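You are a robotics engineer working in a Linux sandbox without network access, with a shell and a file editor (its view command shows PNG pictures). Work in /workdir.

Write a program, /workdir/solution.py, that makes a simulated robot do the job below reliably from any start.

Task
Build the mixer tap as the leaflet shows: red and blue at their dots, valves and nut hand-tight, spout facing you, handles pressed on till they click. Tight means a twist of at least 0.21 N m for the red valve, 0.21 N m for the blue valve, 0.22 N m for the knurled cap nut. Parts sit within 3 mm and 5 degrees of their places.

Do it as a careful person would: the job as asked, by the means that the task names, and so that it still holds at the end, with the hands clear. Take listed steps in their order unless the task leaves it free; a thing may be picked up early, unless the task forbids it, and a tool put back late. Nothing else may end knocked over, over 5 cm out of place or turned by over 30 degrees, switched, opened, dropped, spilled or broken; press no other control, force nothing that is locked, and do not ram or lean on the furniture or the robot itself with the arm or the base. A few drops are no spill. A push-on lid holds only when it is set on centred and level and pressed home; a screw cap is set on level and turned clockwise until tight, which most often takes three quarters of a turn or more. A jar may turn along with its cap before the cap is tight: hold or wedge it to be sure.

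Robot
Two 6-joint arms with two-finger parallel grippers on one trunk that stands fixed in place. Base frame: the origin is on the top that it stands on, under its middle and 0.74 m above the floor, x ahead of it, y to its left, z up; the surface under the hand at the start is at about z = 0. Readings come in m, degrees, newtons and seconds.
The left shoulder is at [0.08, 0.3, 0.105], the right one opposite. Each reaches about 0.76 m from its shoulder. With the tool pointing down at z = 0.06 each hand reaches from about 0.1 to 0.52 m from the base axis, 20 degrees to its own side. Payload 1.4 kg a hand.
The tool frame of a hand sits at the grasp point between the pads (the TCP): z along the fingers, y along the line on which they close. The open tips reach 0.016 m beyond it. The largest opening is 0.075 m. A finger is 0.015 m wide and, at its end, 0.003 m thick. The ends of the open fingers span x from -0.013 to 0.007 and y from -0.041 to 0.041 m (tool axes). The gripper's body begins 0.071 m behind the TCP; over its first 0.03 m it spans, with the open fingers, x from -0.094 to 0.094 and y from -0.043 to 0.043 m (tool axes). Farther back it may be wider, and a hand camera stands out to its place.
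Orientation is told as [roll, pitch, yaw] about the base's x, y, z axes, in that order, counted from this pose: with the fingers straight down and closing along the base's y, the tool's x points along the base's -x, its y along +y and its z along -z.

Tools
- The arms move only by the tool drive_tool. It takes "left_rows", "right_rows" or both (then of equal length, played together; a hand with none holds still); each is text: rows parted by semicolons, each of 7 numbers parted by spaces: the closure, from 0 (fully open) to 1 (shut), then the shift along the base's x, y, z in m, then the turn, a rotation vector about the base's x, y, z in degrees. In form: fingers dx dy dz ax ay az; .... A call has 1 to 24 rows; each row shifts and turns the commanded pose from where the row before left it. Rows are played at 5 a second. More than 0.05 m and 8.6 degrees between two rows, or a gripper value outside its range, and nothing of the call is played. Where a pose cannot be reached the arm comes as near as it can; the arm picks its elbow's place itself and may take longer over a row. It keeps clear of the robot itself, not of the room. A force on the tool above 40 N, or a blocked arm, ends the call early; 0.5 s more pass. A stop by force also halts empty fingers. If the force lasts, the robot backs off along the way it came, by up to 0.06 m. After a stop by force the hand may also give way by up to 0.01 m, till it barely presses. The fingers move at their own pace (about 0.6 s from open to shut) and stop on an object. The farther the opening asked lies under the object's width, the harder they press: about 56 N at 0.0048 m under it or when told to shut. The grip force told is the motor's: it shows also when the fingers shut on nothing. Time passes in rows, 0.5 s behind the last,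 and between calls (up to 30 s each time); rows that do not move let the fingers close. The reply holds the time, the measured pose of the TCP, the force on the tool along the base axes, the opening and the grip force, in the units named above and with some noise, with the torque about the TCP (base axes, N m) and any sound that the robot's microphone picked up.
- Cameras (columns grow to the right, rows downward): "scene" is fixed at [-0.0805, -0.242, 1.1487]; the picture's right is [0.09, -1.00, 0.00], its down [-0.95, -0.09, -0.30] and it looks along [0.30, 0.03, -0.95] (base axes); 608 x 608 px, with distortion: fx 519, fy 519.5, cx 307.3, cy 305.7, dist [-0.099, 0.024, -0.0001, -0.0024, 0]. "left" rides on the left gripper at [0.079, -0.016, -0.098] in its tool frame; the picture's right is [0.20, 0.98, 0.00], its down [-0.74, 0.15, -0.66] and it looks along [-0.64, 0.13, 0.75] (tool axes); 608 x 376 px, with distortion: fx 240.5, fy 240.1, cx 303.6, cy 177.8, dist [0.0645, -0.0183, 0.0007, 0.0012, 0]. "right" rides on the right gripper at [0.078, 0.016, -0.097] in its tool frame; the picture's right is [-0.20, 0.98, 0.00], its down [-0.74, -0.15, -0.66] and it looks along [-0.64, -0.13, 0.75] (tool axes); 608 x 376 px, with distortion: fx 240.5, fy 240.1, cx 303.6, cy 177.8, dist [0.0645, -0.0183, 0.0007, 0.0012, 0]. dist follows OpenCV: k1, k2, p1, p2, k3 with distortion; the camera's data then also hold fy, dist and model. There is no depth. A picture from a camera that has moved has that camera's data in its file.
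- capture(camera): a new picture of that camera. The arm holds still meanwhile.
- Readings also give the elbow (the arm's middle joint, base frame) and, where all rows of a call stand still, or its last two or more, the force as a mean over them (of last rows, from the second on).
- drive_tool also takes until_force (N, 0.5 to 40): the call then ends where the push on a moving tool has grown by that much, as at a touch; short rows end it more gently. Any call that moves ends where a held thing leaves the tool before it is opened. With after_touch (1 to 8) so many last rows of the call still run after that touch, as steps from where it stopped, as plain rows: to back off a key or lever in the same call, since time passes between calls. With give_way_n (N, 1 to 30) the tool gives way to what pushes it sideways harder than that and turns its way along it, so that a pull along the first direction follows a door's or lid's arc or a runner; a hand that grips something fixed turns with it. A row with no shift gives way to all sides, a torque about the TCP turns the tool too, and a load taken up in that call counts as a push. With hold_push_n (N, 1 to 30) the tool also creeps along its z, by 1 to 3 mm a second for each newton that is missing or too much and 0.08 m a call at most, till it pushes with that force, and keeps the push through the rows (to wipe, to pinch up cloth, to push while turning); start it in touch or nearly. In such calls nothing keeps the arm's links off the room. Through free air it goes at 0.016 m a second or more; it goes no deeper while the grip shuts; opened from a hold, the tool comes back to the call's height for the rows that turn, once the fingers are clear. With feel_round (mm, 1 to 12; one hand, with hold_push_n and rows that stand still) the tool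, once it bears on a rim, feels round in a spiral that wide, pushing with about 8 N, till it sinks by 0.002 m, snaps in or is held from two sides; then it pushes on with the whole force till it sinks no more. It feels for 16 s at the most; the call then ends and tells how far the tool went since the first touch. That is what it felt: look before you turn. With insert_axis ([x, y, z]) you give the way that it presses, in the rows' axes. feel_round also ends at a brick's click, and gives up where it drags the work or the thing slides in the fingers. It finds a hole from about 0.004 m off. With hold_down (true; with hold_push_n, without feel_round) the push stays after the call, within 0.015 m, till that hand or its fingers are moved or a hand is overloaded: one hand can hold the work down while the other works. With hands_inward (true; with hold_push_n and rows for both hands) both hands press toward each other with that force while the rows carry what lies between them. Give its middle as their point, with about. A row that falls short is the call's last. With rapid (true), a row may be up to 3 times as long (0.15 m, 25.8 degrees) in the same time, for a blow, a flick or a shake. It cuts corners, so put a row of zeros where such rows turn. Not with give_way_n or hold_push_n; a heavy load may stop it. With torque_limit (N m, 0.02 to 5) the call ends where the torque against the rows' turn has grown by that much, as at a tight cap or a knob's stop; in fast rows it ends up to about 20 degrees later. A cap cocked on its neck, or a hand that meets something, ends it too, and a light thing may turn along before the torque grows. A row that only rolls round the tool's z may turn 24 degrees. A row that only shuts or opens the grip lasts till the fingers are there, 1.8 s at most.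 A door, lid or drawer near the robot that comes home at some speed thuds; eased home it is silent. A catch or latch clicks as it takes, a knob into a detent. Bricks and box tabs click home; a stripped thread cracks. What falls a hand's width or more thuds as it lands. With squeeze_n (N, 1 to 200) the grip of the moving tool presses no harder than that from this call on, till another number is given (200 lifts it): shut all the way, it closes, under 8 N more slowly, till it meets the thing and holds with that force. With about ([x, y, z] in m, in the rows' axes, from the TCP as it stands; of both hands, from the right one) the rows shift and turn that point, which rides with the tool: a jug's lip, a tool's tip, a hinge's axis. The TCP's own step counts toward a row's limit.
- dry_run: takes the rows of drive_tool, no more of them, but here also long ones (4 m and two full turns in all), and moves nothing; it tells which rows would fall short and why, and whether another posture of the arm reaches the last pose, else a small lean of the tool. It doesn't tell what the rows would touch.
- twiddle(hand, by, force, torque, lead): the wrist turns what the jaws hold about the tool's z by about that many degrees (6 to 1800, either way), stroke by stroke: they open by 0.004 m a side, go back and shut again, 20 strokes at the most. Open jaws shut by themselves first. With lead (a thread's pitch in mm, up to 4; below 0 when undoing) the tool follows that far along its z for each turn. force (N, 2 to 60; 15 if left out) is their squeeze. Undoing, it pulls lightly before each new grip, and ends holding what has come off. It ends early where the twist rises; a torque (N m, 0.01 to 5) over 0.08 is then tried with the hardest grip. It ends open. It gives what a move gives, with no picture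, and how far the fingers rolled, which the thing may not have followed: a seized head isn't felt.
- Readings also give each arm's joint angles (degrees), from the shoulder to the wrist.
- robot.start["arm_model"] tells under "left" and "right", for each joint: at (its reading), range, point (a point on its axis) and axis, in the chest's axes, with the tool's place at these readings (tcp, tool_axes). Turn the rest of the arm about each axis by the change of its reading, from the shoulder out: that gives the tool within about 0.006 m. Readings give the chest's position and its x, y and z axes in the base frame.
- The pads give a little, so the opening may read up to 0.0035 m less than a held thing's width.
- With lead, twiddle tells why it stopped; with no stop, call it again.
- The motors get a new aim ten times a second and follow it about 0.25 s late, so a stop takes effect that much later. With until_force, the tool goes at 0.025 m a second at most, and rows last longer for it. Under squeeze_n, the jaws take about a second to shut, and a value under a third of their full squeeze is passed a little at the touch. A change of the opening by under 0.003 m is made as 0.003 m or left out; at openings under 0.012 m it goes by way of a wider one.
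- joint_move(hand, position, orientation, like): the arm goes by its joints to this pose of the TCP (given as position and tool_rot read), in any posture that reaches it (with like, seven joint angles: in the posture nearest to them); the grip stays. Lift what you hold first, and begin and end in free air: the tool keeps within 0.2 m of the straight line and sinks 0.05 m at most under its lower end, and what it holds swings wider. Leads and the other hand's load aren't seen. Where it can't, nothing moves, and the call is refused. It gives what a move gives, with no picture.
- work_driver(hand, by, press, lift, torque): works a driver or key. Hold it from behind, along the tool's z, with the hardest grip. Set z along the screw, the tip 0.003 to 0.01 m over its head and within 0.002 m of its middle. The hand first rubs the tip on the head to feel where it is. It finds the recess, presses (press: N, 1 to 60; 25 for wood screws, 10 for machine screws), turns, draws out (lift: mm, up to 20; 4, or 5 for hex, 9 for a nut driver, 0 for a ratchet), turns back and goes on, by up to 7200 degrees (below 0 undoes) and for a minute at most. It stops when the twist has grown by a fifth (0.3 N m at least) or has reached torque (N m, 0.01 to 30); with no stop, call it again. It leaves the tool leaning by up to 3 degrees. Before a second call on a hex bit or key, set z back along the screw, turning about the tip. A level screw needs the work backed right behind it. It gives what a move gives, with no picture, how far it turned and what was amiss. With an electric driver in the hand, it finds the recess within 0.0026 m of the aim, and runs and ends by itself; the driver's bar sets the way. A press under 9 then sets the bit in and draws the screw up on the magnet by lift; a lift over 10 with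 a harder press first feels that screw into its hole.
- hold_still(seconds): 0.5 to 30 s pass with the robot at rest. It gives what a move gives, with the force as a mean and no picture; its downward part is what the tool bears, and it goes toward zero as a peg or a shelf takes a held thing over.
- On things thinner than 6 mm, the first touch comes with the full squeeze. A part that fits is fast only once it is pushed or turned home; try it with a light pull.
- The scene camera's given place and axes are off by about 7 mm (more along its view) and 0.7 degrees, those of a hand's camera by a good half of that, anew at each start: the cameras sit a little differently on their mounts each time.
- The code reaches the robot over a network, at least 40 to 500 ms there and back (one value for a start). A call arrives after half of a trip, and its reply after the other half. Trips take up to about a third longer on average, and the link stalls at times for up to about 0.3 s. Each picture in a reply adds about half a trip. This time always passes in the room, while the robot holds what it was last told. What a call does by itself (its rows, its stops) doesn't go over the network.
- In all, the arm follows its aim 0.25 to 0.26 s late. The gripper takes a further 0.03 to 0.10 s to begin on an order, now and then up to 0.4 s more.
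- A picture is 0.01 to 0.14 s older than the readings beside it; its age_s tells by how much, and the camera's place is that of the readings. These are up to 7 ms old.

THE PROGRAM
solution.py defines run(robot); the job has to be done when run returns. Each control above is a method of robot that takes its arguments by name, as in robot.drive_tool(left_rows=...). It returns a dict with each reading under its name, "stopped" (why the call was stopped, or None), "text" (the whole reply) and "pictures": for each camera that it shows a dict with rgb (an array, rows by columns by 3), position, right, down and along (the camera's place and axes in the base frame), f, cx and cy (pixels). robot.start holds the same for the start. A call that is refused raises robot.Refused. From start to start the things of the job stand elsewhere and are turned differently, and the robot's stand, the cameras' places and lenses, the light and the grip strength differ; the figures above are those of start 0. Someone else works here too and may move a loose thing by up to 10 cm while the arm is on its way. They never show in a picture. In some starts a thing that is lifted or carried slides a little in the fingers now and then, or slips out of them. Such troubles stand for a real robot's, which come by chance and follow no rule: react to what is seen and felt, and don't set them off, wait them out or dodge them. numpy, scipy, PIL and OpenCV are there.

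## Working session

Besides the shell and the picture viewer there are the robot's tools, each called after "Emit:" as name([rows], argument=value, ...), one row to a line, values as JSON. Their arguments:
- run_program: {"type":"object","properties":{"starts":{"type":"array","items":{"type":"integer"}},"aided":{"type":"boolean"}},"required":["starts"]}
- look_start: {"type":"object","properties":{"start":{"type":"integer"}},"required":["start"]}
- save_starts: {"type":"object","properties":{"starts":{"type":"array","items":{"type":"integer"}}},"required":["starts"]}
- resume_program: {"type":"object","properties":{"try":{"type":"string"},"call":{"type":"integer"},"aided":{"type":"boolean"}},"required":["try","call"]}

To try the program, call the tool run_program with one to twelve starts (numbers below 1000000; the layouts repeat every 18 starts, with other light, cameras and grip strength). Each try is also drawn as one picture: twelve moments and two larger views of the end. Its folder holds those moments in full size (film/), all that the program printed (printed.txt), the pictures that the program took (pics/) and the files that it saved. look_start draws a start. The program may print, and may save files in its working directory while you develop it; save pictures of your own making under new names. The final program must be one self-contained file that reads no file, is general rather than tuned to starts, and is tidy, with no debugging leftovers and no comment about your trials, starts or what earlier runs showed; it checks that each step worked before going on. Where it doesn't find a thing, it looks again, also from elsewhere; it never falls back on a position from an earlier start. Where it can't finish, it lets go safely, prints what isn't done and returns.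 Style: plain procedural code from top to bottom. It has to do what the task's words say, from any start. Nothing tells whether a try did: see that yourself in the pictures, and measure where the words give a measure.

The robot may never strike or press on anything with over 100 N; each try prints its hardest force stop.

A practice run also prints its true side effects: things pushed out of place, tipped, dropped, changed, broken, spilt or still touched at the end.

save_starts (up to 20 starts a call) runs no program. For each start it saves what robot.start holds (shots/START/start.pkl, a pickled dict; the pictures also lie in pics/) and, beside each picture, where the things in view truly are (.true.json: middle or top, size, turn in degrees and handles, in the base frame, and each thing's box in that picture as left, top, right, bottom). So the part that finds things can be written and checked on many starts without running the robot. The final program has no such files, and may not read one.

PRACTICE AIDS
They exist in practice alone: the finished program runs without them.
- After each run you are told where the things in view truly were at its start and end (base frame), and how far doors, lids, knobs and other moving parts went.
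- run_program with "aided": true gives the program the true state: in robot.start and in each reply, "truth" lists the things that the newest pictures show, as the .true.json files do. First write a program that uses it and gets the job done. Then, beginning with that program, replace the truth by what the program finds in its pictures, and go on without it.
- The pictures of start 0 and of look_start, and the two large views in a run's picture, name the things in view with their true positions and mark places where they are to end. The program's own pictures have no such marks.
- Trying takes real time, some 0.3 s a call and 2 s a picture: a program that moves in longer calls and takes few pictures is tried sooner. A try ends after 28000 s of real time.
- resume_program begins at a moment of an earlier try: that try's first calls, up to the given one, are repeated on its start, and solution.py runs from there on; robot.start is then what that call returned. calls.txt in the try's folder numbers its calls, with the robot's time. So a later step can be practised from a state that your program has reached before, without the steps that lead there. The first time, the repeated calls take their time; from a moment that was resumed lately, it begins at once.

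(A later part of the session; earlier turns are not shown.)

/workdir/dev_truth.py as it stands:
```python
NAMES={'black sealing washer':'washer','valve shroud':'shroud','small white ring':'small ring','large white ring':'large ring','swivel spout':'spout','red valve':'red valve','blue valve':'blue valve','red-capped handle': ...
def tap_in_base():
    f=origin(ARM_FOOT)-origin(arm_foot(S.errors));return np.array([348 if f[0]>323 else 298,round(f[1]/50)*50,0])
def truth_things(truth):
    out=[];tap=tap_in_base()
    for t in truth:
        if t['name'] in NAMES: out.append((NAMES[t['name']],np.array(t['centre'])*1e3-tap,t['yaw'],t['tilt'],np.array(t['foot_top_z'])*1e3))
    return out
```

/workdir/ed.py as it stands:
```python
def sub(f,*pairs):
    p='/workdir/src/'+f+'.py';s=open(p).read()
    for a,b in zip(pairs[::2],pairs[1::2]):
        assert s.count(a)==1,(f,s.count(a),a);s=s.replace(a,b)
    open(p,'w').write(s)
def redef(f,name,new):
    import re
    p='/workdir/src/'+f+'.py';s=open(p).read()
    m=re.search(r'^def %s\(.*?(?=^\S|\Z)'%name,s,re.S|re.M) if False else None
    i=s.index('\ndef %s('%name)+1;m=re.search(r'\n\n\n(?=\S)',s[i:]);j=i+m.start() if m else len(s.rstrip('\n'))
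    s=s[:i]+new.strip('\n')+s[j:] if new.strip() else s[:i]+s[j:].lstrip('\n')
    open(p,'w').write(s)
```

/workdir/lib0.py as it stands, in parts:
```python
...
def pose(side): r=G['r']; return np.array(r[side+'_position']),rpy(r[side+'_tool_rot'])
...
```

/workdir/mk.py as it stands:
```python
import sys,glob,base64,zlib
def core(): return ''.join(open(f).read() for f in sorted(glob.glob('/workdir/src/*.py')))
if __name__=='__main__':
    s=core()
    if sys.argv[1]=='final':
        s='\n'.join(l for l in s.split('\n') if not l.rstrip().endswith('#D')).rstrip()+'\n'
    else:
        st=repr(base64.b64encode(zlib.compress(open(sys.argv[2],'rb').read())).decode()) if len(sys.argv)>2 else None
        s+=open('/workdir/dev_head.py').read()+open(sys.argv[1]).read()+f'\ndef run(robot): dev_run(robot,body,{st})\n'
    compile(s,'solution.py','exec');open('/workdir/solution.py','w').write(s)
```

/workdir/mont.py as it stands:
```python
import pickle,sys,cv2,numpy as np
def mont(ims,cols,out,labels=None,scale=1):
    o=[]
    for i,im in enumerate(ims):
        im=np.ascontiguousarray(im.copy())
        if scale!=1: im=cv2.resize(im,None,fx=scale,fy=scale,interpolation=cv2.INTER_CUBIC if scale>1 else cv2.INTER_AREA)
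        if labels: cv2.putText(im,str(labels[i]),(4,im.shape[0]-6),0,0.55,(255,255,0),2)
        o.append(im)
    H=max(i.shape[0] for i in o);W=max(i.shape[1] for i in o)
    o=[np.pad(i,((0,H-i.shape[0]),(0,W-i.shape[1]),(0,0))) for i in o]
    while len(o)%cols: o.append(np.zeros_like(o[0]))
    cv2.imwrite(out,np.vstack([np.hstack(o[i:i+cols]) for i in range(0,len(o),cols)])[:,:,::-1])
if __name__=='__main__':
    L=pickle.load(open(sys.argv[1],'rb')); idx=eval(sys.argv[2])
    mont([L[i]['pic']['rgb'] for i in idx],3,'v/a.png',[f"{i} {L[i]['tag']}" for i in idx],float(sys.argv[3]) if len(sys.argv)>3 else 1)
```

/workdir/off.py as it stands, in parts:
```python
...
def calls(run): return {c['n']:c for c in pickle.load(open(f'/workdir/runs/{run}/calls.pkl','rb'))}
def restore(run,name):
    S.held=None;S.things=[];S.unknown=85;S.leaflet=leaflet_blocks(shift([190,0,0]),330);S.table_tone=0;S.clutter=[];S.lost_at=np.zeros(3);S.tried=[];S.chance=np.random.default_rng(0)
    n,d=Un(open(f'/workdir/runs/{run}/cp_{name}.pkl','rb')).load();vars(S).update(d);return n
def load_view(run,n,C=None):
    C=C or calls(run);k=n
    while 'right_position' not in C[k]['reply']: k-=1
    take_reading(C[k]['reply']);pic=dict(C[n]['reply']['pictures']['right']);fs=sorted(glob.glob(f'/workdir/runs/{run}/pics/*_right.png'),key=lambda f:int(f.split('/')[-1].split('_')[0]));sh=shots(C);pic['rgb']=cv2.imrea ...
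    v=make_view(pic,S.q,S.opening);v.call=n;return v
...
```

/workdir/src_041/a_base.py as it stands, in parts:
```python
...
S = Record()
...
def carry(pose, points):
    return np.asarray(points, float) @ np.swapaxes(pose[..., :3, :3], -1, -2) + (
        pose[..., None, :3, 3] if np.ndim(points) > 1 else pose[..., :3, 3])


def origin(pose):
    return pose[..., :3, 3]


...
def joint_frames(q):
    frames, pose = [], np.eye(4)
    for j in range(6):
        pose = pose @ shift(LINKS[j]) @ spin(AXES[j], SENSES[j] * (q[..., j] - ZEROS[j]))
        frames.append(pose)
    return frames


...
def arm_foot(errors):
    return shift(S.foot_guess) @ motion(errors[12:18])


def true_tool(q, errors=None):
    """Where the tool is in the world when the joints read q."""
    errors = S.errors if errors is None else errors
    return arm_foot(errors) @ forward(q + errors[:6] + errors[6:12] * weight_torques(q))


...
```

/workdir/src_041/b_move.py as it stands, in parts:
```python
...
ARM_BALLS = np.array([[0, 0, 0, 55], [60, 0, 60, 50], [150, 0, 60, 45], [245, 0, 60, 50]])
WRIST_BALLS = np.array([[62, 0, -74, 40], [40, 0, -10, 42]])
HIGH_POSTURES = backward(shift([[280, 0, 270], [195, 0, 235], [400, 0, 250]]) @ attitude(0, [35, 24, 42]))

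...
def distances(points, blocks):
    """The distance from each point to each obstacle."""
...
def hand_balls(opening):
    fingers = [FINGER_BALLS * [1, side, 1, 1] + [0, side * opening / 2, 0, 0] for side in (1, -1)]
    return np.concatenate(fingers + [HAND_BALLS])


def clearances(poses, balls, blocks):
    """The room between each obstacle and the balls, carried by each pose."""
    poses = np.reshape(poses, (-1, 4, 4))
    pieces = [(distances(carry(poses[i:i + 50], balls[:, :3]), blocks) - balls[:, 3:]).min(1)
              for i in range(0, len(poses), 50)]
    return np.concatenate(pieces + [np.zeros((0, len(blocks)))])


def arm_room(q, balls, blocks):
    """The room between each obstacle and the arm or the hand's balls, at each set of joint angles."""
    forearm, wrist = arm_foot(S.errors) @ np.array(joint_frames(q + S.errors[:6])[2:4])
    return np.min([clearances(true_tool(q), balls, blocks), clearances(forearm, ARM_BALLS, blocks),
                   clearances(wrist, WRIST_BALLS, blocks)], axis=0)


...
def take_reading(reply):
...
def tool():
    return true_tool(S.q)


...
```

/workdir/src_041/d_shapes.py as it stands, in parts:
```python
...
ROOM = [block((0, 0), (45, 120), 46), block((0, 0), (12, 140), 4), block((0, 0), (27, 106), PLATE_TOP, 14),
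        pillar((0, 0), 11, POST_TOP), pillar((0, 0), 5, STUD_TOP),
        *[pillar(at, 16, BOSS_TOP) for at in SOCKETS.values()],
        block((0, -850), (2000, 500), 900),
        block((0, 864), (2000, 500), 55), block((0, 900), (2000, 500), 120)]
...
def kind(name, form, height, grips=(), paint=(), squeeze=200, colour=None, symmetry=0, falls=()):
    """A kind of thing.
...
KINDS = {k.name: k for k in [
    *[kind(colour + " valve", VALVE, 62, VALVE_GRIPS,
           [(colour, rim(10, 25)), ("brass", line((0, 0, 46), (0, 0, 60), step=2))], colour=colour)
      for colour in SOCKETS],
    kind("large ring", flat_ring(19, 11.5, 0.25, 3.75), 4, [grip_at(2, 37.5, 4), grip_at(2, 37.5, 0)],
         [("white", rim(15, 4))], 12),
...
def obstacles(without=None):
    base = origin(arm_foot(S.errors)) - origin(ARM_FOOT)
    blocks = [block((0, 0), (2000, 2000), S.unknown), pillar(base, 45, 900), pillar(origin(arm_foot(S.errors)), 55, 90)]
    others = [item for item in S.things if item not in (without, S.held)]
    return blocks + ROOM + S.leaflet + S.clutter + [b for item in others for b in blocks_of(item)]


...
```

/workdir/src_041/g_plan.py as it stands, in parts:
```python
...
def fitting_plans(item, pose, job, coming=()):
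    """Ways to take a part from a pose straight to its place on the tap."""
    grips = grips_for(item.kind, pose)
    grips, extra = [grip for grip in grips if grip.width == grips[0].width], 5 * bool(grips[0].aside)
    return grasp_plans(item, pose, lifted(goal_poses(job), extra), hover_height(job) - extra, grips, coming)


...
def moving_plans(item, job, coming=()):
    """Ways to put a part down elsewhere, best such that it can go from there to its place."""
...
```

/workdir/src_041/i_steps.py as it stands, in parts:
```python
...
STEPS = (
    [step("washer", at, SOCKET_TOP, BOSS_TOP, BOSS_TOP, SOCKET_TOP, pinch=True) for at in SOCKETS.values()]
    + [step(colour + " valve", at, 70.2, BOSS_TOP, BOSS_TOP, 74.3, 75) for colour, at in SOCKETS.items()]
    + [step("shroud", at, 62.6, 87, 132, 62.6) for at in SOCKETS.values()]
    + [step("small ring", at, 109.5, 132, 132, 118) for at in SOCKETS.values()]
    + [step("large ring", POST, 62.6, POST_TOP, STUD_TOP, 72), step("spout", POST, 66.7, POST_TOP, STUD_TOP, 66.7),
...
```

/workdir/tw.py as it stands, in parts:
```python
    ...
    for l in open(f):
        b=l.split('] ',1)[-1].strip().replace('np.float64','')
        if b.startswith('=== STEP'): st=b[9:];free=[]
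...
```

```bash
cd /workdir; export OMP_NUM_THREADS=1 OPENBLAS_NUM_THREADS=1; cat off.py | head -40; sed -n 275,302p src/f_find.py; cat > blk.py <<'E'
exec(open('off.py').read())
run='041_start244';restore(run,'det');C=calls(run)
print('leaflet',np.array(S.leaflet)[[0,3,6]])
for n in (112,113,115,117,118,119,120):
    r=C[n]['reply'] if isinstance(C,dict) else [c for c in C if c['n']==n][0]['reply']
    take_reading(r);T=tool()
    b=hand_balls(42);P=carry(T,b[:,:3]);d=distances(P,S.leaflet).min(1)-b[:,3];i=d.argmin()
    print(n,origin(T),'leaflet room',d.min(),b[i],P[i],'cam',carry(T,[84,16,-107]),'arm',arm_room(S.q[None],b,obstacles()).min())
E
python blk.py
```

```text
# offline helpers: exec(open('off.py').read())
import mk,sys,json,glob
exec(compile(mk.core()+open('/workdir/dev_head.py').read(),'core','exec'))
from mont import mont
LOG=sys.stdout
def calls(run): return {c['n']:c for c in pickle.load(open(f'/workdir/runs/{run}/calls.pkl','rb'))}
def restore(run,name):
    S.held=None;S.things=[];S.unknown=85;S.leaflet=leaflet_blocks(shift([190,0,0]),330);S.table_tone=0;S.clutter=[];S.lost_at=np.zeros(3);S.tried=[];S.chance=np.random.default_rng(0)
    n,d=Un(open(f'/workdir/runs/{run}/cp_{name}.pkl','rb')).load();vars(S).update(d);return n
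def load_view(run,n,C=None):
    C=C or calls(run);k=n
    while 'right_position' not in C[k]['reply']: k-=1
    take_reading(C[k]['reply']);pic=dict(C[n]['reply']['pictures']['right']);fs=sorted(glob.glob(f'/workdir/runs/{run}/pics/*_right.png'),key=lambda f:int(f.split('/')[-1].split('_')[0]));sh=shots(C);pic['rgb']=cv2.imread(fs[len(fs)-len(sh)+sh.index(n)])[:,:,::-1]
    v=make_view(pic,S.q,S.opening);v.call=n;return v
def shots(C): return [n for n,c in C.items() if c['name']=='capture' and 'right' in c['reply']['pictures']]
def overlay(v,items,ctr=None,half=70,scale=4,gamma=.7,mask=False):
    im=((v.rgb/255.)**gamma*255).astype('uint8')
    if mask: im[v.free==0]//=2
    if ctr is None: o=np.zeros(2)
    else:
        m=np.clip(project(v,np.array(ctr,float)),-200,800).astype(int);o=m-half;im=np.pad(im,((400,600),(400,400),(0,0)))[o[1]+400:o[1]+400+2*half,o[0]+400:o[0]+400+2*half]
    im=cv2.resize(im,None,fx=scale,fy=scale,interpolation=cv2.INTER_CUBIC)
    for k,(form,pose,*scr) in enumerate(items):
        for u in (project(v,seen_outline(v,form,pose,scr[0] if scr else None)[0])-o+.5)*scale-.5: cv2.circle(im,(int(round(u[0])),int(round(u[1]))),1 if scale>1.5 else 0,[(0,255,0),(255,0,255),(0,255,255),(255,255,0)][k%4],-1)
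    return im
def kept(run,sel=lambda k:True,half=80,scale=2.5,cols=4,dots=True,out='v/a.png'):
    C=calls(run);ims=[];lab=[]
    for k in pickle.load(open(f'/workdir/runs/{run}/kept.pkl','rb')):
        if not sel(k): continue
        v=kept_view(run,k,C);items=[(assembly() if n=='tap' else KINDS[n].form,p) for n,p in k['items']]
        n,p=k['items'][0]
        ims.append(overlay(v,items*dots,None,scale=1.3)[:340] if n=='tap' and half<100 else overlay(v,items*dots,carry(p,[0,0,90] if n=='tap' else KINDS[n].middle),half,scale));lab.append('%d %s'%(k['call'],k['tag']))
    mont(ims,cols,out,lab)
def kept_view(run,k,C):
    if getattr(S,'tone_of',None)!=run:
        f=sorted(glob.glob(f'/workdir/runs/{run}/cp_*.pkl'));S.table_tone=Un(open(f[0] if 'cal' not in f[0] else f[1],'rb')).load()[1]['table_tone'] if f else np.array([.2,-.4,5]);S.tone_of=run
    S.errors=C[k['call']]['errors'];S.foot_guess=C[k['call']]['foot'];AK={**KINDS,'tray':TRAY,'rest':REST}
    S.things=[Record(kind=AK[n],pose=p,fitted=f) for n,p,f in k['things']];return load_view(run,k['call'],C)
def fit_dims(build,x0,obs,free=None,reaches=(4,3,2,1.5,1.5,1.2,1.2),sx=1.0):
    """obs: list of [view,pose,spread,hiding]; joint fit of dimensions and poses"""
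    for found in sorted(finds, key=lambda f: -f.score * min(f.share, 0.8)):
        if all(length(carry(found.pose, tip) - carry(pose, tip)) > 9 for pose in poses):
            poses.append(found.pose)
    return sorted((agreement(views, sort, pose, hiding) for pose in poses[:7]), key=lambda c: -c[1])


def find_furnishings(views):
    """Finds the leaflet, the tray, the spout's rest and the near edge of the other kit on a map of the table."""
    picture, seen = table_map(views)
    S.table_tone = S.table_tone + np.median(tones(picture[seen]), axis=0)
    leaflet = find_slab(has_colour(picture, "white") & seen, (8, 215), np.arange(-20, 21), (10, 0, 12))
    if leaflet is not None:
        S.leaflet = leaflet_blocks(leaflet, 222)
    grey = has_colour(picture, "grey") & seen
    for sort in (TRAY, REST):
        yaw = sum(yaw_of(item.pose) for item in known(sort.name))
        pose = find_slab(grey, SLABS[sort.name], yaw + np.arange(-45, 46) * (2 if sort is REST else 1))
        if pose is not None:
            S.things = [item for item in S.things if item.kind is not sort] + [thing(sort, pose)]
            grey &= (distances(grid(MAP_X, MAP_Y, [0]), blocks_of(S.things[-1])[-1:]) > 8).reshape(grey.shape)
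    other = cv2.morphologyEx((has_colour(picture, "plain") | ~seen).astype(np.uint8), cv2.MORPH_OPEN, np.ones((5, 5)))
    places = grid(MAP_X[::4], MAP_Y[::4], [0])[other[::4, ::4].ravel() > 0]
    places = places[(abs(places[:, 1] - 342) < 22) & (abs(places[:, 0]) < 200)]
    slabs = [b for item in S.things if item.kind.name in SLABS for b in blocks_of(item)]
    S.clutter = [pillar(place, 5, 55) for place in places[distances(places, S.leaflet + slabs).min(1) > 14]]


def missing(sort):
leaflet [[494.86  20.15   1.     0.09 312.   222.     0.    30.  ]
 [494.86  20.15   1.     0.09 260.7  222.     0.   120.  ]
 [494.86  20.15   1.     0.09 209.4  222.     0.   210.  ]]
112 [ 238.61 -299.41   39.75] leaflet room 15.091255187988281 [ -6.  33. -60.  14.] [ 223.7  -250.85   86.05] cam [ 131.59 -215.59   56.54] arm -8.396738052368164
113 [ 242.63 -300.34   63.78] leaflet room 19.86788558959961 [ -6.  33. -60.  14.] [ 226.17 -251.05  108.78] cam [ 135.35 -215.96   75.32] arm 3.1916885375976562
115 [ 162.26 -209.21  127.68] leaflet room 56.204620361328125 [  4.  -22.5  13.5   2. ] [ 186.07 -217.05  118.96] cam [  63.2  -301.93  108.97] arm -3.941650390625
117 [ 162.41 -208.3   121.09] leaflet room 53.009281158447266 [  4.  -22.5  13.5   2. ] [ 186.14 -216.17  112.17] cam [  63.32 -301.35  104.19] arm -2.0870361328125
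118 [ 177.85 -205.25  185.64] leaflet room 71.62648010253906 [  0.  -22.5  13.5   2. ] [ 202.53 -210.97  178.81] cam [  79.28 -299.46  172.62] arm -0.654296875
119 [ 176.14 -206.08  219.75] leaflet room 90.54351806640625 [ -4.  -22.5  13.5   2. ] [ 202.13 -210.12  216.17] cam [  77.41 -300.16  207.06] arm -1.50146484375
120 [ 175.8  -205.74  253.14] leaflet room 106.48768615722656 [  4.  -22.5  13.5   2. ] [ 199.07 -213.18  242.74] cam [  77.07 -299.87  240.79] arm -1.09002685546875
```

View /workdir/runs/041_start244/pics/116_right.png

```text
The path /workdir/runs/041_start244/pics/116_right.png does not exist. Please provide a valid path.
```

```bash
cd /workdir; export OMP_NUM_THREADS=1 OPENBLAS_NUM_THREADS=1; grep -n -B1 -A6 "^ROOM\|^HEADROOM" src/d_shapes.py; cat >> blk.py <<'E'
B=obstacles()
for n in (115,117,118,119,120):
    take_reading(C[n]['reply']);b=hand_balls(42);room=arm_room(S.q[None],b,B)[0];i=np.argsort(room)[:3]
    print(n,[(int(k),round(float(room[k]),1),np.round(B[k],1).tolist()) for k in i])
print(origin(arm_foot(S.errors)))
v=load_view(run,116,C);cv2.imwrite('v/a.png',v.rgb[:,:,::-1])
E
python blk.py | tail -6; cat runs/041_start244/calls.txt | sed -n 114,121p | cut -c1-150; ls runs/041_start244/film
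```

```text
16-                   [bar((-45, y, z), (45, y, z), 10) for y in (-111, 111) for z in (10, 24, 37)]]
17:ROOM = [block((0, 0), (45, 120), 46), block((0, 0), (12, 140), 4), block((0, 0), (27, 106), PLATE_TOP, 14),
18-        pillar((0, 0), 11, POST_TOP), pillar((0, 0), 5, STUD_TOP),
19-        *[pillar(at, 16, BOSS_TOP) for at in SOCKETS.values()],
20-        block((0, -850), (2000, 500), 900),
21-        block((0, 864), (2000, 500), 55), block((0, 900), (2000, 500), 120)]
22:HEADROOM = block((0, 0), (2000, 2000), 45)  # kept on the way, for things that may have been moved
23-
24-
25-def flat_ring(outer, inner, low, high, shaded=True):
26-    """A ring with eased edges. Where it is shaded, the upper edge of its hole shows all round."""
27-    rims = [rim(inner, high), rim(outer, high), rim(outer, low), rim(inner + 0.5, low)]
28-    return shape(rims[:shaded], solids=[rod(outer, low, high, bore=inner)], soft=rims[shaded:])
115 [(10, -3.9, [0.0, -850.0, 1.0, 0.0, 2000.0, 500.0, 0.0, 900.0]), (15, 56.2, [494.9, 20.1, 1.0, 0.1, 277.8, 222.0, 0.0, 90.0]), (16, 63.3, [494.9, 20.1, 1.0, 0.1, 260.7, 222.0, 0.0, 120.0])]
117 [(10, -2.1, [0.0, -850.0, 1.0, 0.0, 2000.0, 500.0, 0.0, 900.0]), (15, 53.0, [494.9, 20.1, 1.0, 0.1, 277.8, 222.0, 0.0, 90.0]), (14, 59.9, [494.9, 20.1, 1.0, 0.1, 294.9, 222.0, 0.0, 60.0])]
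118 [(10, -0.7, [0.0, -850.0, 1.0, 0.0, 2000.0, 500.0, 0.0, 900.0]), (17, 71.6, [494.9, 20.1, 1.0, 0.1, 243.6, 222.0, 0.0, 150.0]), (16, 74.1, [494.9, 20.1, 1.0, 0.1, 260.7, 222.0, 0.0, 120.0])]
119 [(10, -1.5, [0.0, -850.0, 1.0, 0.0, 2000.0, 500.0, 0.0, 900.0]), (18, 90.5, [494.9, 20.1, 1.0, 0.1, 226.5, 222.0, 0.0, 180.0]), (17, 90.6, [494.9, 20.1, 1.0, 0.1, 243.6, 222.0, 0.0, 150.0])]
120 [(10, -1.1, [0.0, -850.0, 1.0, 0.0, 2000.0, 500.0, 0.0, 900.0]), (18, 106.5, [494.9, 20.1, 1.0, 0.1, 226.5, 222.0, 0.0, 180.0]), (19, 107.9, [494.9, 20.1, 1.0, 0.1, 209.4, 222.0, 0.0, 210.0])]
[-284.42 -152.82   -1.67]
114 187.2 s capture
115 192.2 s drive_tool
116 192.2 s capture
117 193.3 s drive_tool
118 195.6 s drive_tool
119 197.0 s drive_tool
120 198.3 s drive_tool
121 199.7 s drive_tool
00_0s.png
01_46s.png
02_111s.png
03_166s.png
04_234s.png
05_326s.png
06_454s.png
07_626s.png
08_859s.png
09_1003s.png
10_1176s.png
11_1322s.png
```

```bash
cd /workdir; export OMP_NUM_THREADS=1 OPENBLAS_NUM_THREADS=1; cat > wall.py <<'E'
exec(open('off.py').read())
import sys
WALL=[ROOM[7]]
for run in sorted(glob.glob('runs/03[168]_*')+glob.glob('runs/041_*')):
    run=run[5:]
    try: restore(run,'det');C=calls(run)
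    except Exception as e: continue
    n0=restore(run,'det');out=[]
    qs=[];ns=[]
    for n,c in C.items():
        if n>n0 and 'right_position' in c['reply']:
            take_reading(c['reply']);qs.append(S.q);ns.append(n)
    q=np.array(qs);forearm,wrist=arm_foot(S.errors)@np.array(joint_frames(q+S.errors[:6])[2:4])
    b=hand_balls(45)
    R=[clearances(true_tool(q),b[b[:,2]>-70],WALL)[:,0],clearances(true_tool(q),b[b[:,2]<-70],WALL)[:,0],clearances(forearm,ARM_BALLS,WALL)[:,0],clearances(wrist,WRIST_BALLS,WALL)[:,0]]
    if min(r.min() for r in R)<25: print(run,[(round(float(r.min())),ns[r.argmin()],int((r<8).sum())) for r in R])
E
python wall.py
```

```text
031_start56 [(13, 1128, 0), (12, 131, 0), (68, 1168, 0), (18, 626, 0)]
031_start57 [(9, 424, 0), (8, 458, 1), (38, 400, 0), (15, 422, 0)]
031_start58 [(14, 1388, 0), (13, 1388, 0), (53, 1388, 0), (29, 1388, 0)]
031_start59 [(5, 594, 9), (11, 596, 0), (67, 596, 0), (4, 808, 6)]
031_start60 [(6, 946, 7), (10, 946, 0), (40, 1562, 0), (6, 946, 5)]
031_start61 [(11, 1804, 0), (18, 1756, 0), (26, 603, 0), (11, 603, 0)]
031_start62 [(11, 1517, 0), (22, 1517, 0), (25, 938, 0), (31, 244, 0)]
031_start63 [(20, 124, 0), (12, 363, 0), (18, 123, 0), (14, 124, 0)]
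031_start64 [(0, 115, 16), (10, 116, 0), (30, 603, 0), (10, 891, 0)]
036_start200 [(14, 960, 0), (7, 113, 7), (70, 757, 0), (31, 62, 0)]
036_start201 [(10, 430, 0), (14, 433, 0), (51, 433, 0), (16, 432, 0)]
036_start203 [(7, 429, 3), (17, 429, 0), (70, 654, 0), (14, 655, 0)]
036_start204 [(19, 807, 0), (25, 807, 0), (75, 275, 0), (15, 807, 0)]
036_start205 [(15, 989, 0), (17, 422, 0), (23, 426, 0), (8, 426, 1)]
036_start206 [(20, 778, 0), (18, 778, 0), (25, 680, 0), (24, 896, 0)]
036_start207 [(19, 909, 0), (12, 315, 0), (25, 911, 0), (5, 909, 8)]
036_start210 [(41, 933, 0), (43, 648, 0), (3, 832, 5), (57, 648, 0)]
036_start213 [(9, 442, 0), (14, 442, 0), (76, 438, 0), (9, 438, 0)]
036_start216 [(34, 903, 0), (37, 903, 0), (30, 706, 0), (7, 701, 2)]
036_start217 [(22, 233, 0), (19, 81, 0), (63, 81, 0), (27, 78, 0)]
038_start226 [(8, 535, 2), (18, 535, 0), (50, 819, 0), (10, 819, 0)]
038_start227 [(57, 1018, 0), (59, 1018, 0), (14, 738, 0), (73, 362, 0)]
038_start229 [(14, 886, 0), (20, 886, 0), (52, 281, 0), (14, 446, 0)]
038_start230 [(9, 77, 0), (15, 77, 0), (39, 464, 0), (19, 465, 0)]
038_start231 [(7, 456, 3), (13, 457, 0), (75, 457, 0), (9, 457, 0)]
038_start232 [(11, 458, 0), (12, 458, 0), (12, 787, 0), (7, 455, 7)]
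038_start233 [(18, 102, 0), (12, 102, 0), (59, 480, 0), (15, 898, 0)]
038_start234 [(16, 99, 0), (27, 99, 0), (45, 239, 0), (9, 237, 0)]
038_start236 [(13, 909, 0), (11, 114, 0), (70, 697, 0), (41, 697, 0)]
038_start240 [(5, 80, 9), (12, 80, 0), (67, 79, 0), (17, 857, 0)]
038_start242 [(11, 880, 0), (23, 880, 0), (65, 314, 0), (59, 317, 0)]
041_start243 [(9, 663, 0), (11, 663, 0), (19, 113, 0), (5, 920, 6)]
041_start244 [(3, 111, 14), (9, 115, 0), (19, 119, 0), (-4, 115, 6)]
041_start245 [(17, 996, 0), (27, 994, 0), (12, 761, 0), (53, 993, 0)]
041_start246 [(40, 1129, 0), (35, 571, 0), (6, 997, 4), (57, 749, 0)]
041_start247 [(12, 975, 0), (19, 975, 0), (50, 293, 0), (10, 396, 0)]
041_start248 [(10, 79, 0), (16, 90, 0), (39, 451, 0), (18, 451, 0)]
041_start249 [(5, 516, 3), (11, 517, 0), (65, 517, 0), (-2, 517, 13)]
041_start250 [(9, 456, 0), (10, 456, 0), (14, 456, 0), (5, 456, 2)]
041_start251 [(18, 104, 0), (12, 104, 0), (56, 445, 0), (14, 870, 0)]
041_start252 [(7, 928, 4), (6, 929, 3), (66, 180, 0), (27, 180, 0)]
041_start253 [(16, 234, 0), (11, 75, 0), (52, 75, 0), (12, 75, 0)]
041_start254 [(11, 667, 0), (7, 134, 7), (53, 666, 0), (4, 666, 27)]
```

```bash
cd /workdir; sed -n 1,200p src/g_plan.py
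```

```text
# ---------------------------------------------------------------- choosing a grasp

END_ON = -39  # the lean at which the camera looks along the axis of a held part


def grasp(grip, lean, heading=0):
    """The pose of the tool in the frame of the part that it holds; a ring lies at the tips' lower corner."""
    corner = 0.5 + 2.5 * np.clip(lean / 30, -1, 1) * (grip.reach <= 4 and grip.point[2] < 3)
    return grip.frame @ attitude(heading, lean) @ shift([-corner, grip.aside, grip.reach - FINGER_TIP])


def pose_costs(poses, rise, opening, blocks, slack=0):
    """How awkward it is to come down by so much to each of these poses of the tool; infinite where it can't be.

    With slack the fingers may come so much nearer to all obstacles but the first, the table.
    """
    q = joints_for(poses)
    high = joints_for(shift(rise * UP) @ poses)
    margin = np.minimum(joint_margin(q), joint_margin(high))
    stretch = np.nan_to_num(np.minimum(q[:, 2], high[:, 2]))
    costs = np.full(len(poses), np.inf)
    good = np.flatnonzero((margin > 5) & (stretch > 30))
    if len(good):
        balls = hand_balls(opening)
        balls[:, 3] += np.clip((-balls[:, 2] - 10) / 16, 0, 4)
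        room = arm_room(q[good], balls, blocks)
        if slack:
            room[:, 1:] = np.minimum(room[:, 1:] + slack, arm_room(q[good], balls[balls[:, 2] < -50], blocks[1:]))
        costs[good] = (np.where(room.min(1) > -0.6, 0, np.inf) + (np.clip(1 - room / 7, 0, 2) ** 2).sum(1) * 4
                       + np.clip(1 - margin[good] / 20, 0, 1) * 2 + np.clip(1 - stretch[good] / 60, 0, 1) * 3
                       + (q[good, 5] / 130) ** 2 + ((q[good, 4] - 90) / 50) ** 2
                       + np.clip(abs(q[good, 0]) / 15 - 5, 0, None) ** 2 + np.clip(q[good, 2] / 10 - 14, 0, None))
    return costs


def place_costs(poses, rise, width, blocks):
    return pose_costs(poses, rise, width + 8, blocks) + ((172 - tilt(poses)) / 25) ** 2


def swivel_costs(sort, goals):
    """Puts a price on a spout or a handle that is turned otherwise than at the first of its goals."""
    turns = azimuth(goals[:, :3, 0]) - azimuth(goals[0, :3, 0])
    on_tap = goals[0, 2, 3] > PLATE_TOP
    return abs(wrap(turns)) / 12 * (sort.symmetry == 1) + 5 * (abs(wrap(4 * turns)) > 8) * (sort.symmetry == 4) * on_tap


def nearby(blocks, point):
    """The obstacles that the arm could meet with its hand at this point: the higher, the farther off."""
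    return [b for b, gap in zip(blocks, distances(point, blocks)) if gap < min(170 + 1.4 * b[7], 520)]


def grips_for(sort, pose):
    """The soft washer stays round on a peg or on its seat; elsewhere it has to be taken by its wall."""
    backed = pose[2, 3] > PLATE_TOP or any(length(origin(pose) - seat) < 11 for seat in peg_seats())
    return WALL_GRIPS if sort.name == "washer" and not backed else sort.grips


def headings_for(grip, pose):
    """The turns about a grip's z at which the fingers may shut; on a round part, one of them is level."""
    frame = pose @ grip.frame
    return np.arange(0, 360, grip.step) + azimuth(frame[2, :2]) * (grip.step < 90 and 20 < tilt(frame) < 160)


def own_blocks(sort, pose, grip):
    """What the fingers must keep clear of on the part that they take: what is wider, or the rest of the spout."""
    blocks = blocks_of(thing(sort, pose))
    if sort.symmetry == 1:
        return [b for b, gap in zip(blocks, distances(carry(pose, grip.point), blocks)) if gap > 0]
    return [b for b, solid in zip(blocks, sort.form.solids) if sort.form is VALVE and solid[6] > grip.width / 2 + 4]


def repeat_costs(picks):
    """Puts a price on grasps like those that have been tried in vain."""
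    changes = [numbers(inverse(pick) @ picks) for pick in S.tried]
    return 3.0 * sum((length(change[:, :3]) < 18) & (length(change[:, 3:]) < 20) for change in changes)


def grasp_plans(item, pose, goals, rise, grips, coming=()):
    """Ways to take a part from a pose and bring it to one of the goal poses, the easiest first."""
    sort = item.kind
    blocks = obstacles(item) + list(coming)
    around, here = nearby(blocks, origin(pose)), nearby(blocks, origin(goals[0]))
    plans = []
    for (rank, grip), lean in itertools.product(enumerate(grips), np.arange(-175, 180, 5)):
        holds = grasp(grip, lean, headings_for(grip, pose))
        picks = pose @ holds
        steep, bank = 180 - tilt(picks), np.degrees(np.arcsin(abs(picks[:, 2, 1])))
        usable = (steep < 62) & (bank < 22 + S.slack) & (180 - tilt(goals @ holds[:, None]).max(1) < 75)
        if not usable.any():
            continue
        there = around + own_blocks(sort, pose, grip)
        holds, picks, gaps = holds[usable], picks[usable], (5.5, 3)
        cost = np.array([pose_costs(picks, 45, grip.width + 2 * gap, there, S.slack) + 6 / gap for gap in gaps])
        gap = np.take(gaps, cost.argmin(0))
        cost = cost.min(0) + (steep[usable] / 45) ** 2 + (bank[usable] / 12) ** 2
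        cost += 2.5 * min(rank, 2) * (not grip.aside) + repeat_costs(picks)
        cost += np.clip(1 - abs(lean - END_ON) / 35, 0, 1) * 3 * bool(sort.falls)
        cost += np.clip(lean / 20 - 0.5, 0, None) ** 2 * 2 * (sort.height < 6)
        choices = np.argsort(cost)[:len(cost) if sort.symmetry == 1 else 1]
        for i in choices[np.isfinite(cost[choices])]:
            total = cost[i] + place_costs(goals @ holds[i], rise, grip.width, here) + swivel_costs(sort, goals)
            if np.isfinite(total.min()):
                plans.append(Record(cost=total.min(), item=item, grip=grip, gap=gap[i], pick=picks[i],
                                    goal=goals[total.argmin()], lean=lean))
    return sorted(plans, key=lambda plan: plan.cost)


def easiest(plans):
    """The first of the plans, as a list of one or none, whose grasp keeps the arm off the robot's body."""
    for plan in plans[:40]:
        inward = unit((origin(arm_foot(S.errors)) - origin(plan.pick)) * [1, 1, 0])
        if reachable([lifted(plan.pick, 45), plan.pick, shift(7 * inward - 4 * UP) @ plan.pick]):
            return [plan]
    return []


def free_spots(item, coming=()):
    """Places on the table, well apart, where there is room to put a part down and to take it anew."""
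    spots = grid(np.arange(-240, 161, 20), np.arange(-280, 281, 20), [0])
    room = distances(spots, obstacles(item)[1:] + list(coming)).min(1)
    reach = length(spots - origin(arm_foot(S.errors)))
    room[(reach < 210) | (abs(bearing(spots)) > 65)] = 0
    costs = np.clip(100 - room, 0, None) + 0.25 * abs(reach - 320) + 0.05 * length(spots - origin(item.pose))
    chosen = []
    for i in np.argsort(costs):
        if room[i] > 48 and len(chosen) < 6 and all(length(spots[i] - other) > 65 for other in chosen):
            chosen.append(spots[i])
    return chosen


def fitting_plans(item, pose, job, coming=()):
    """Ways to take a part from a pose straight to its place on the tap."""
    grips = grips_for(item.kind, pose)
    grips, extra = [grip for grip in grips if grip.width == grips[0].width], 5 * bool(grips[0].aside)
    return grasp_plans(item, pose, lifted(goal_poses(job), extra), hover_height(job) - extra, grips, coming)


def resting_poses(item, spot, blocks):
    """Poses in which a part may be left at a spot; one that is on its head is let go of nearly on its side."""
    sort, slope = item.kind, tilt(item.pose)
    if sort.symmetry != 1 and (slope < 40 or sort.height < 6):
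        return [shift(spot)]
    fall = sort.falls[int(sort.symmetry == 1 and item.pose[2, 1] < 0)] if sort.falls else (90, 0)
    yaws = bearing(spot) + 180 + np.array([0, -35, 35, -75, 75, -110, 110, 180])
    poses = shift(spot) @ spin(2, yaws) @ laid(sort, min(fall[0] + 20 * (slope > 135), 97), fall[1])
    may_stand = bool(sort.falls) and sort.symmetry != 1
    return [shift(spot)] * may_stand + list(poses[clearances(poses, balls_of(sort), blocks).min(1) > 8])


def alike(sort, pose):
    """The poses in which a part would lie just as well."""
    return pose @ spin(2, np.arange(0, 360, 360 // sort.symmetry if sort.symmetry and tilt(pose) > 1 else 10))


def moving_plans(item, job, coming=()):
    """Ways to put a part down elsewhere, best such that it can go from there to its place."""
    sort, rests, plans = item.kind, [], []
    for spot in free_spots(item, coming):
        for pose in resting_poses(item, spot, obstacles(item)[1:] + list(coming)):
            rests.append((min([plan.cost for plan in fitting_plans(item, pose, job, coming)] + [30]), pose))
    for later, pose in sorted(rests, key=lambda rest: rest[0]):
        if len(plans) > 4 or (plans and later > min(plan.cost for plan in plans)):
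            break
        for plan in easiest(grasp_plans(item, item.pose, alike(sort, pose), 40, grips_for(sort, item.pose))):
            plan.cost += later
            plans.append(plan)
    return sorted(plans, key=lambda plan: plan.cost)
```

```bash
cd /workdir; export OMP_NUM_THREADS=1 OPENBLAS_NUM_THREADS=1; python - <<'E'
from ed import *
redef('b_move','arm_room','''def arm_room(q, balls, blocks):
    """The room between each obstacle and the arm or the hand's balls; the arm keeps farther from what is tall."""
    forearm, wrist = arm_foot(S.errors) @ np.array(joint_frames(q + S.errors[:6])[2:4])
    links = np.minimum(clearances(forearm, ARM_BALLS, blocks), clearances(wrist, WRIST_BALLS, blocks))
    return np.minimum(clearances(true_tool(q), balls, blocks), links - WALL_MARGIN * (np.array(blocks)[:, 7] > 500))
''')
sub('b_move',"HIGH_POSTURES = back","WALL_MARGIN = 9.0\nHIGH_POSTURES = back")
E
cat > wall2.py <<'E'
exec(open('off.py').read())
LOG=io.StringIO()
reachable=lambda poses:True
runs=sorted(glob.glob('runs/03[168]_*')+glob.glob('runs/041_*'))[int(sys.argv[1])::2]
for run in runs:
    run=run[5:]
    try: restore(run,'det')
    except Exception as e: continue
    S.slack=0;S.tried=[]
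    for item in [i for i in S.things if i.kind.name in KINDS and i.pose[1,3]<-215]:
        job=[j for j in STEPS if j.kind is item.kind][-1];res=[]
        for WALL_MARGIN in (0,9):
            d=[p.cost for p in fitting_plans(item,item.pose,job)[:1]]+[np.inf]
            m=[p.cost for p in moving_plans(item,job)[:1]] if d[0]>9 else []
            res.append((round(d[0],1),round(m[0],1) if m else None))
        print(run,item.kind.name,origin(item.pose).round(),res,'<<<' if abs(min(x or 99 for x in res[0])-min(x or 99 for x in res[1]))>1 else '',flush=True)
E
(timeout 560 python wall2.py 0 > w0.txt 2>&1 &) ; timeout 560 python wall2.py 1 > w1.txt 2>&1; sleep 5; cat w0.txt w1.txt | wc -l; grep -h "<<<\|Error" w0.txt w1.txt | sed 's/np.float64//g'
```

```text
94
```

```bash
cd /workdir; cat w0.txt w1.txt | sed 's/np.float64//g' | grep "041_"
```

```text
041_start243 blue handle [ -47. -280.    0.] [((2.1), None), ((2.6), None)] 
041_start245 red handle [ -16. -225.    0.] [((2.9), None), ((2.9), None)] 
041_start245 blue handle [-112. -231.    0.] [((2.4), None), ((2.4), None)] 
041_start247 red handle [ 130. -238.    0.] [((1.8), None), ((1.8), None)] 
041_start247 blue handle [  24. -286.    0.] [((2.9), None), ((2.9), None)] 
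041_start247 shroud [-203. -251.    0.] [((1.6), None), ((1.7), None)] 
041_start247 nut [   2. -220.    0.] [((2.6), None), ((2.6), None)] 
041_start249 shroud [-118. -275.    0.] [((1.9), None), ((2.1), None)] 
041_start251 blue handle [-152. -306.    0.] [((10.8), (6.4)), ((10.8), (6.4))] 
041_start244 blue handle [  88. -257.    0.] [((1.7), None), ((1.7), None)] 
041_start244 shroud [  -9. -252.    0.] [((1.6), None), ((1.6), None)] 
041_start244 shroud [ 254. -301.    0.] [((9.8), (11.0)), ((9.8), (11.0))] 
041_start244 nut [-203. -254.    0.] [((3.9), None), ((4.2), None)] 
041_start246 blue handle [  -5. -240.    0.] [((1.6), None), ((1.6), None)] 
041_start246 nut [-125. -222.    0.] [((3.9), None), ((3.9), None)] 
041_start248 blue handle [ -76. -237.    0.] [((1.6), None), ((1.6), None)] 
041_start250 blue handle [   7. -235.    0.] [((1.8), None), ((1.8), None)] 
041_start250 shroud [ 128. -291.    0.] [((3.0), None), ((3.4), None)] 
041_start252 red handle [   3. -245.    0.] [((1.6), None), ((1.6), None)] 
041_start252 blue handle [-134. -319.    0.] [((8.1), None), ((8.1), None)] 
041_start252 shroud [ 117. -244.    0.] [((1.9), None), ((1.9), None)] 
041_start254 blue handle [  -1. -301.    0.] [((4.5), None), ((4.5), None)] 
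041_start254 shroud [  79. -229.    0.] [((1.5), None), ((1.5), None)] 
```

```bash
cd /workdir; python mk.py final; wc solution.py; awk 'length>120' solution.py | wc -l; grep -n "note(\|keep(\|truth\|checkpoint\|assist\|traceback\|said(\|open(" solution.py; python -m pyflakes solution.py 2>&1 | head; python - <<'E'
import ast,re,collections
s=open('/workdir/solution.py').read();t=ast.parse(s)
names=[n.name for n in t.body if isinstance(n,(ast.FunctionDef,ast.ClassDef))]
for n in t.body:
    if isinstance(n,ast.Assign):
        for x in n.targets:
            names+=[e.id for e in ast.walk(x) if isinstance(e,ast.Name)]
for n in names:
    if len(re.findall(r'\b%s\b'%n,s))<2: print('unused',n)
print([n for n,c in collections.Counter(names).items() if c>1])
# unused locals
for f in [n for n in ast.walk(t) if isinstance(n,ast.FunctionDef)]:
    st={e.id for e in ast.walk(f) if isinstance(e,ast.Name) and isinstance(e.ctx,ast.Store)}|{a.arg for a in f.args.args}
    ld={e.id for e in ast.walk(f) if isinstance(e,ast.Name) and isinstance(e.ctx,ast.Load)}
    if st-ld-{'_'}: print(f.name,st-ld-{'_'})
E
grep -n "#" solution.py | cut -c1-170; sed -n 1,60p solution.py
```

```text
  2311  14290 107804 solution.py
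0
python3.13: No module named pyflakes
unused run
[]
patch_radius {'uv'}
30:# ---------------------------------------------------------------- geometry
105:# ---------------------------------------------------------------- the arm's model
117:# How far the true arm may differ from its readings: joint offsets, sag per N m,
118:# the pose of its foot in the world, and the camera on its mount.
194:# ---------------------------------------------------------------- room to move
256:# ---------------------------------------------------------------- moving
409:# ---------------------------------------------------------------- pictures
481:# ---------------------------------------------------------------- outlines of things
654:# ---------------------------------------------------------------- the things of the job
675:HEADROOM = block((0, 0), (2000, 2000), 45)  # kept on the way, for things that may have been moved
825:# ---------------------------------------------------------------- finding the tap, and the arm's errors
1011:# ---------------------------------------------------------------- finding the loose things
1015:OTHER_KIT = 337  # the y beyond which things belong to the kit next to this one
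1390:# ---------------------------------------------------------------- choosing a grasp
1392:END_ON = -39  # the lean at which the camera looks along the axis of a held part
1559:# ---------------------------------------------------------------- taking and putting down
1783:# ---------------------------------------------------------------- putting parts on the tap
2027:# ---------------------------------------------------------------- screwing, swivelling and pressing
2029:TIGHT = 0.45  # N m as the motors tell it: the twist that is asked for, and the joints' friction on top
2161:# ---------------------------------------------------------------- the whole job
"""Builds the mixer tap of the leaflet with the right arm.

Lengths are in mm and angles in degrees. The world frame lies on the table under the
tap's post, with y toward the red dot. A part's frame has its origin at the middle of
its foot and z along its axis. Poses are 4 x 4 matrices.
"""
import itertools
import re

import cv2
import numpy as np
from scipy.spatial.transform import Rotation


class Record:
    """A bundle of named values."""

    def __init__(self, **values):
        self.__dict__.update(values)


class Failed(Exception):
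    """A step did not work out."""


S = Record()
UP = np.array([0.0, 0.0, 1.0])


# ---------------------------------------------------------------- geometry

def unit(v):
    return v / np.maximum(np.linalg.norm(v, axis=-1, keepdims=True), 1e-9)


def length(v):
    return np.linalg.norm(v, axis=-1)


def shift(p):
    p = np.asarray(p, float)
    pose = np.zeros(p.shape[:-1] + (4, 4)) + np.eye(4)
    pose[..., :3, 3] = p
    return pose


def spin(axis, angle):
    """Turns about the x (0), y (1) or z (2) axis."""
    angle = np.radians(angle)
    i, j = (axis + 1) % 3, (axis + 2) % 3
    pose = np.zeros(np.shape(angle) + (4, 4)) + np.eye(4)
    pose[..., i, i] = pose[..., j, j] = np.cos(angle)
    pose[..., j, i] = np.sin(angle)
    pose[..., i, j] = -np.sin(angle)
    return pose


def motion(x):
    """The pose of a rotation vector followed by a shift."""
    x = np.asarray(x, float)
```

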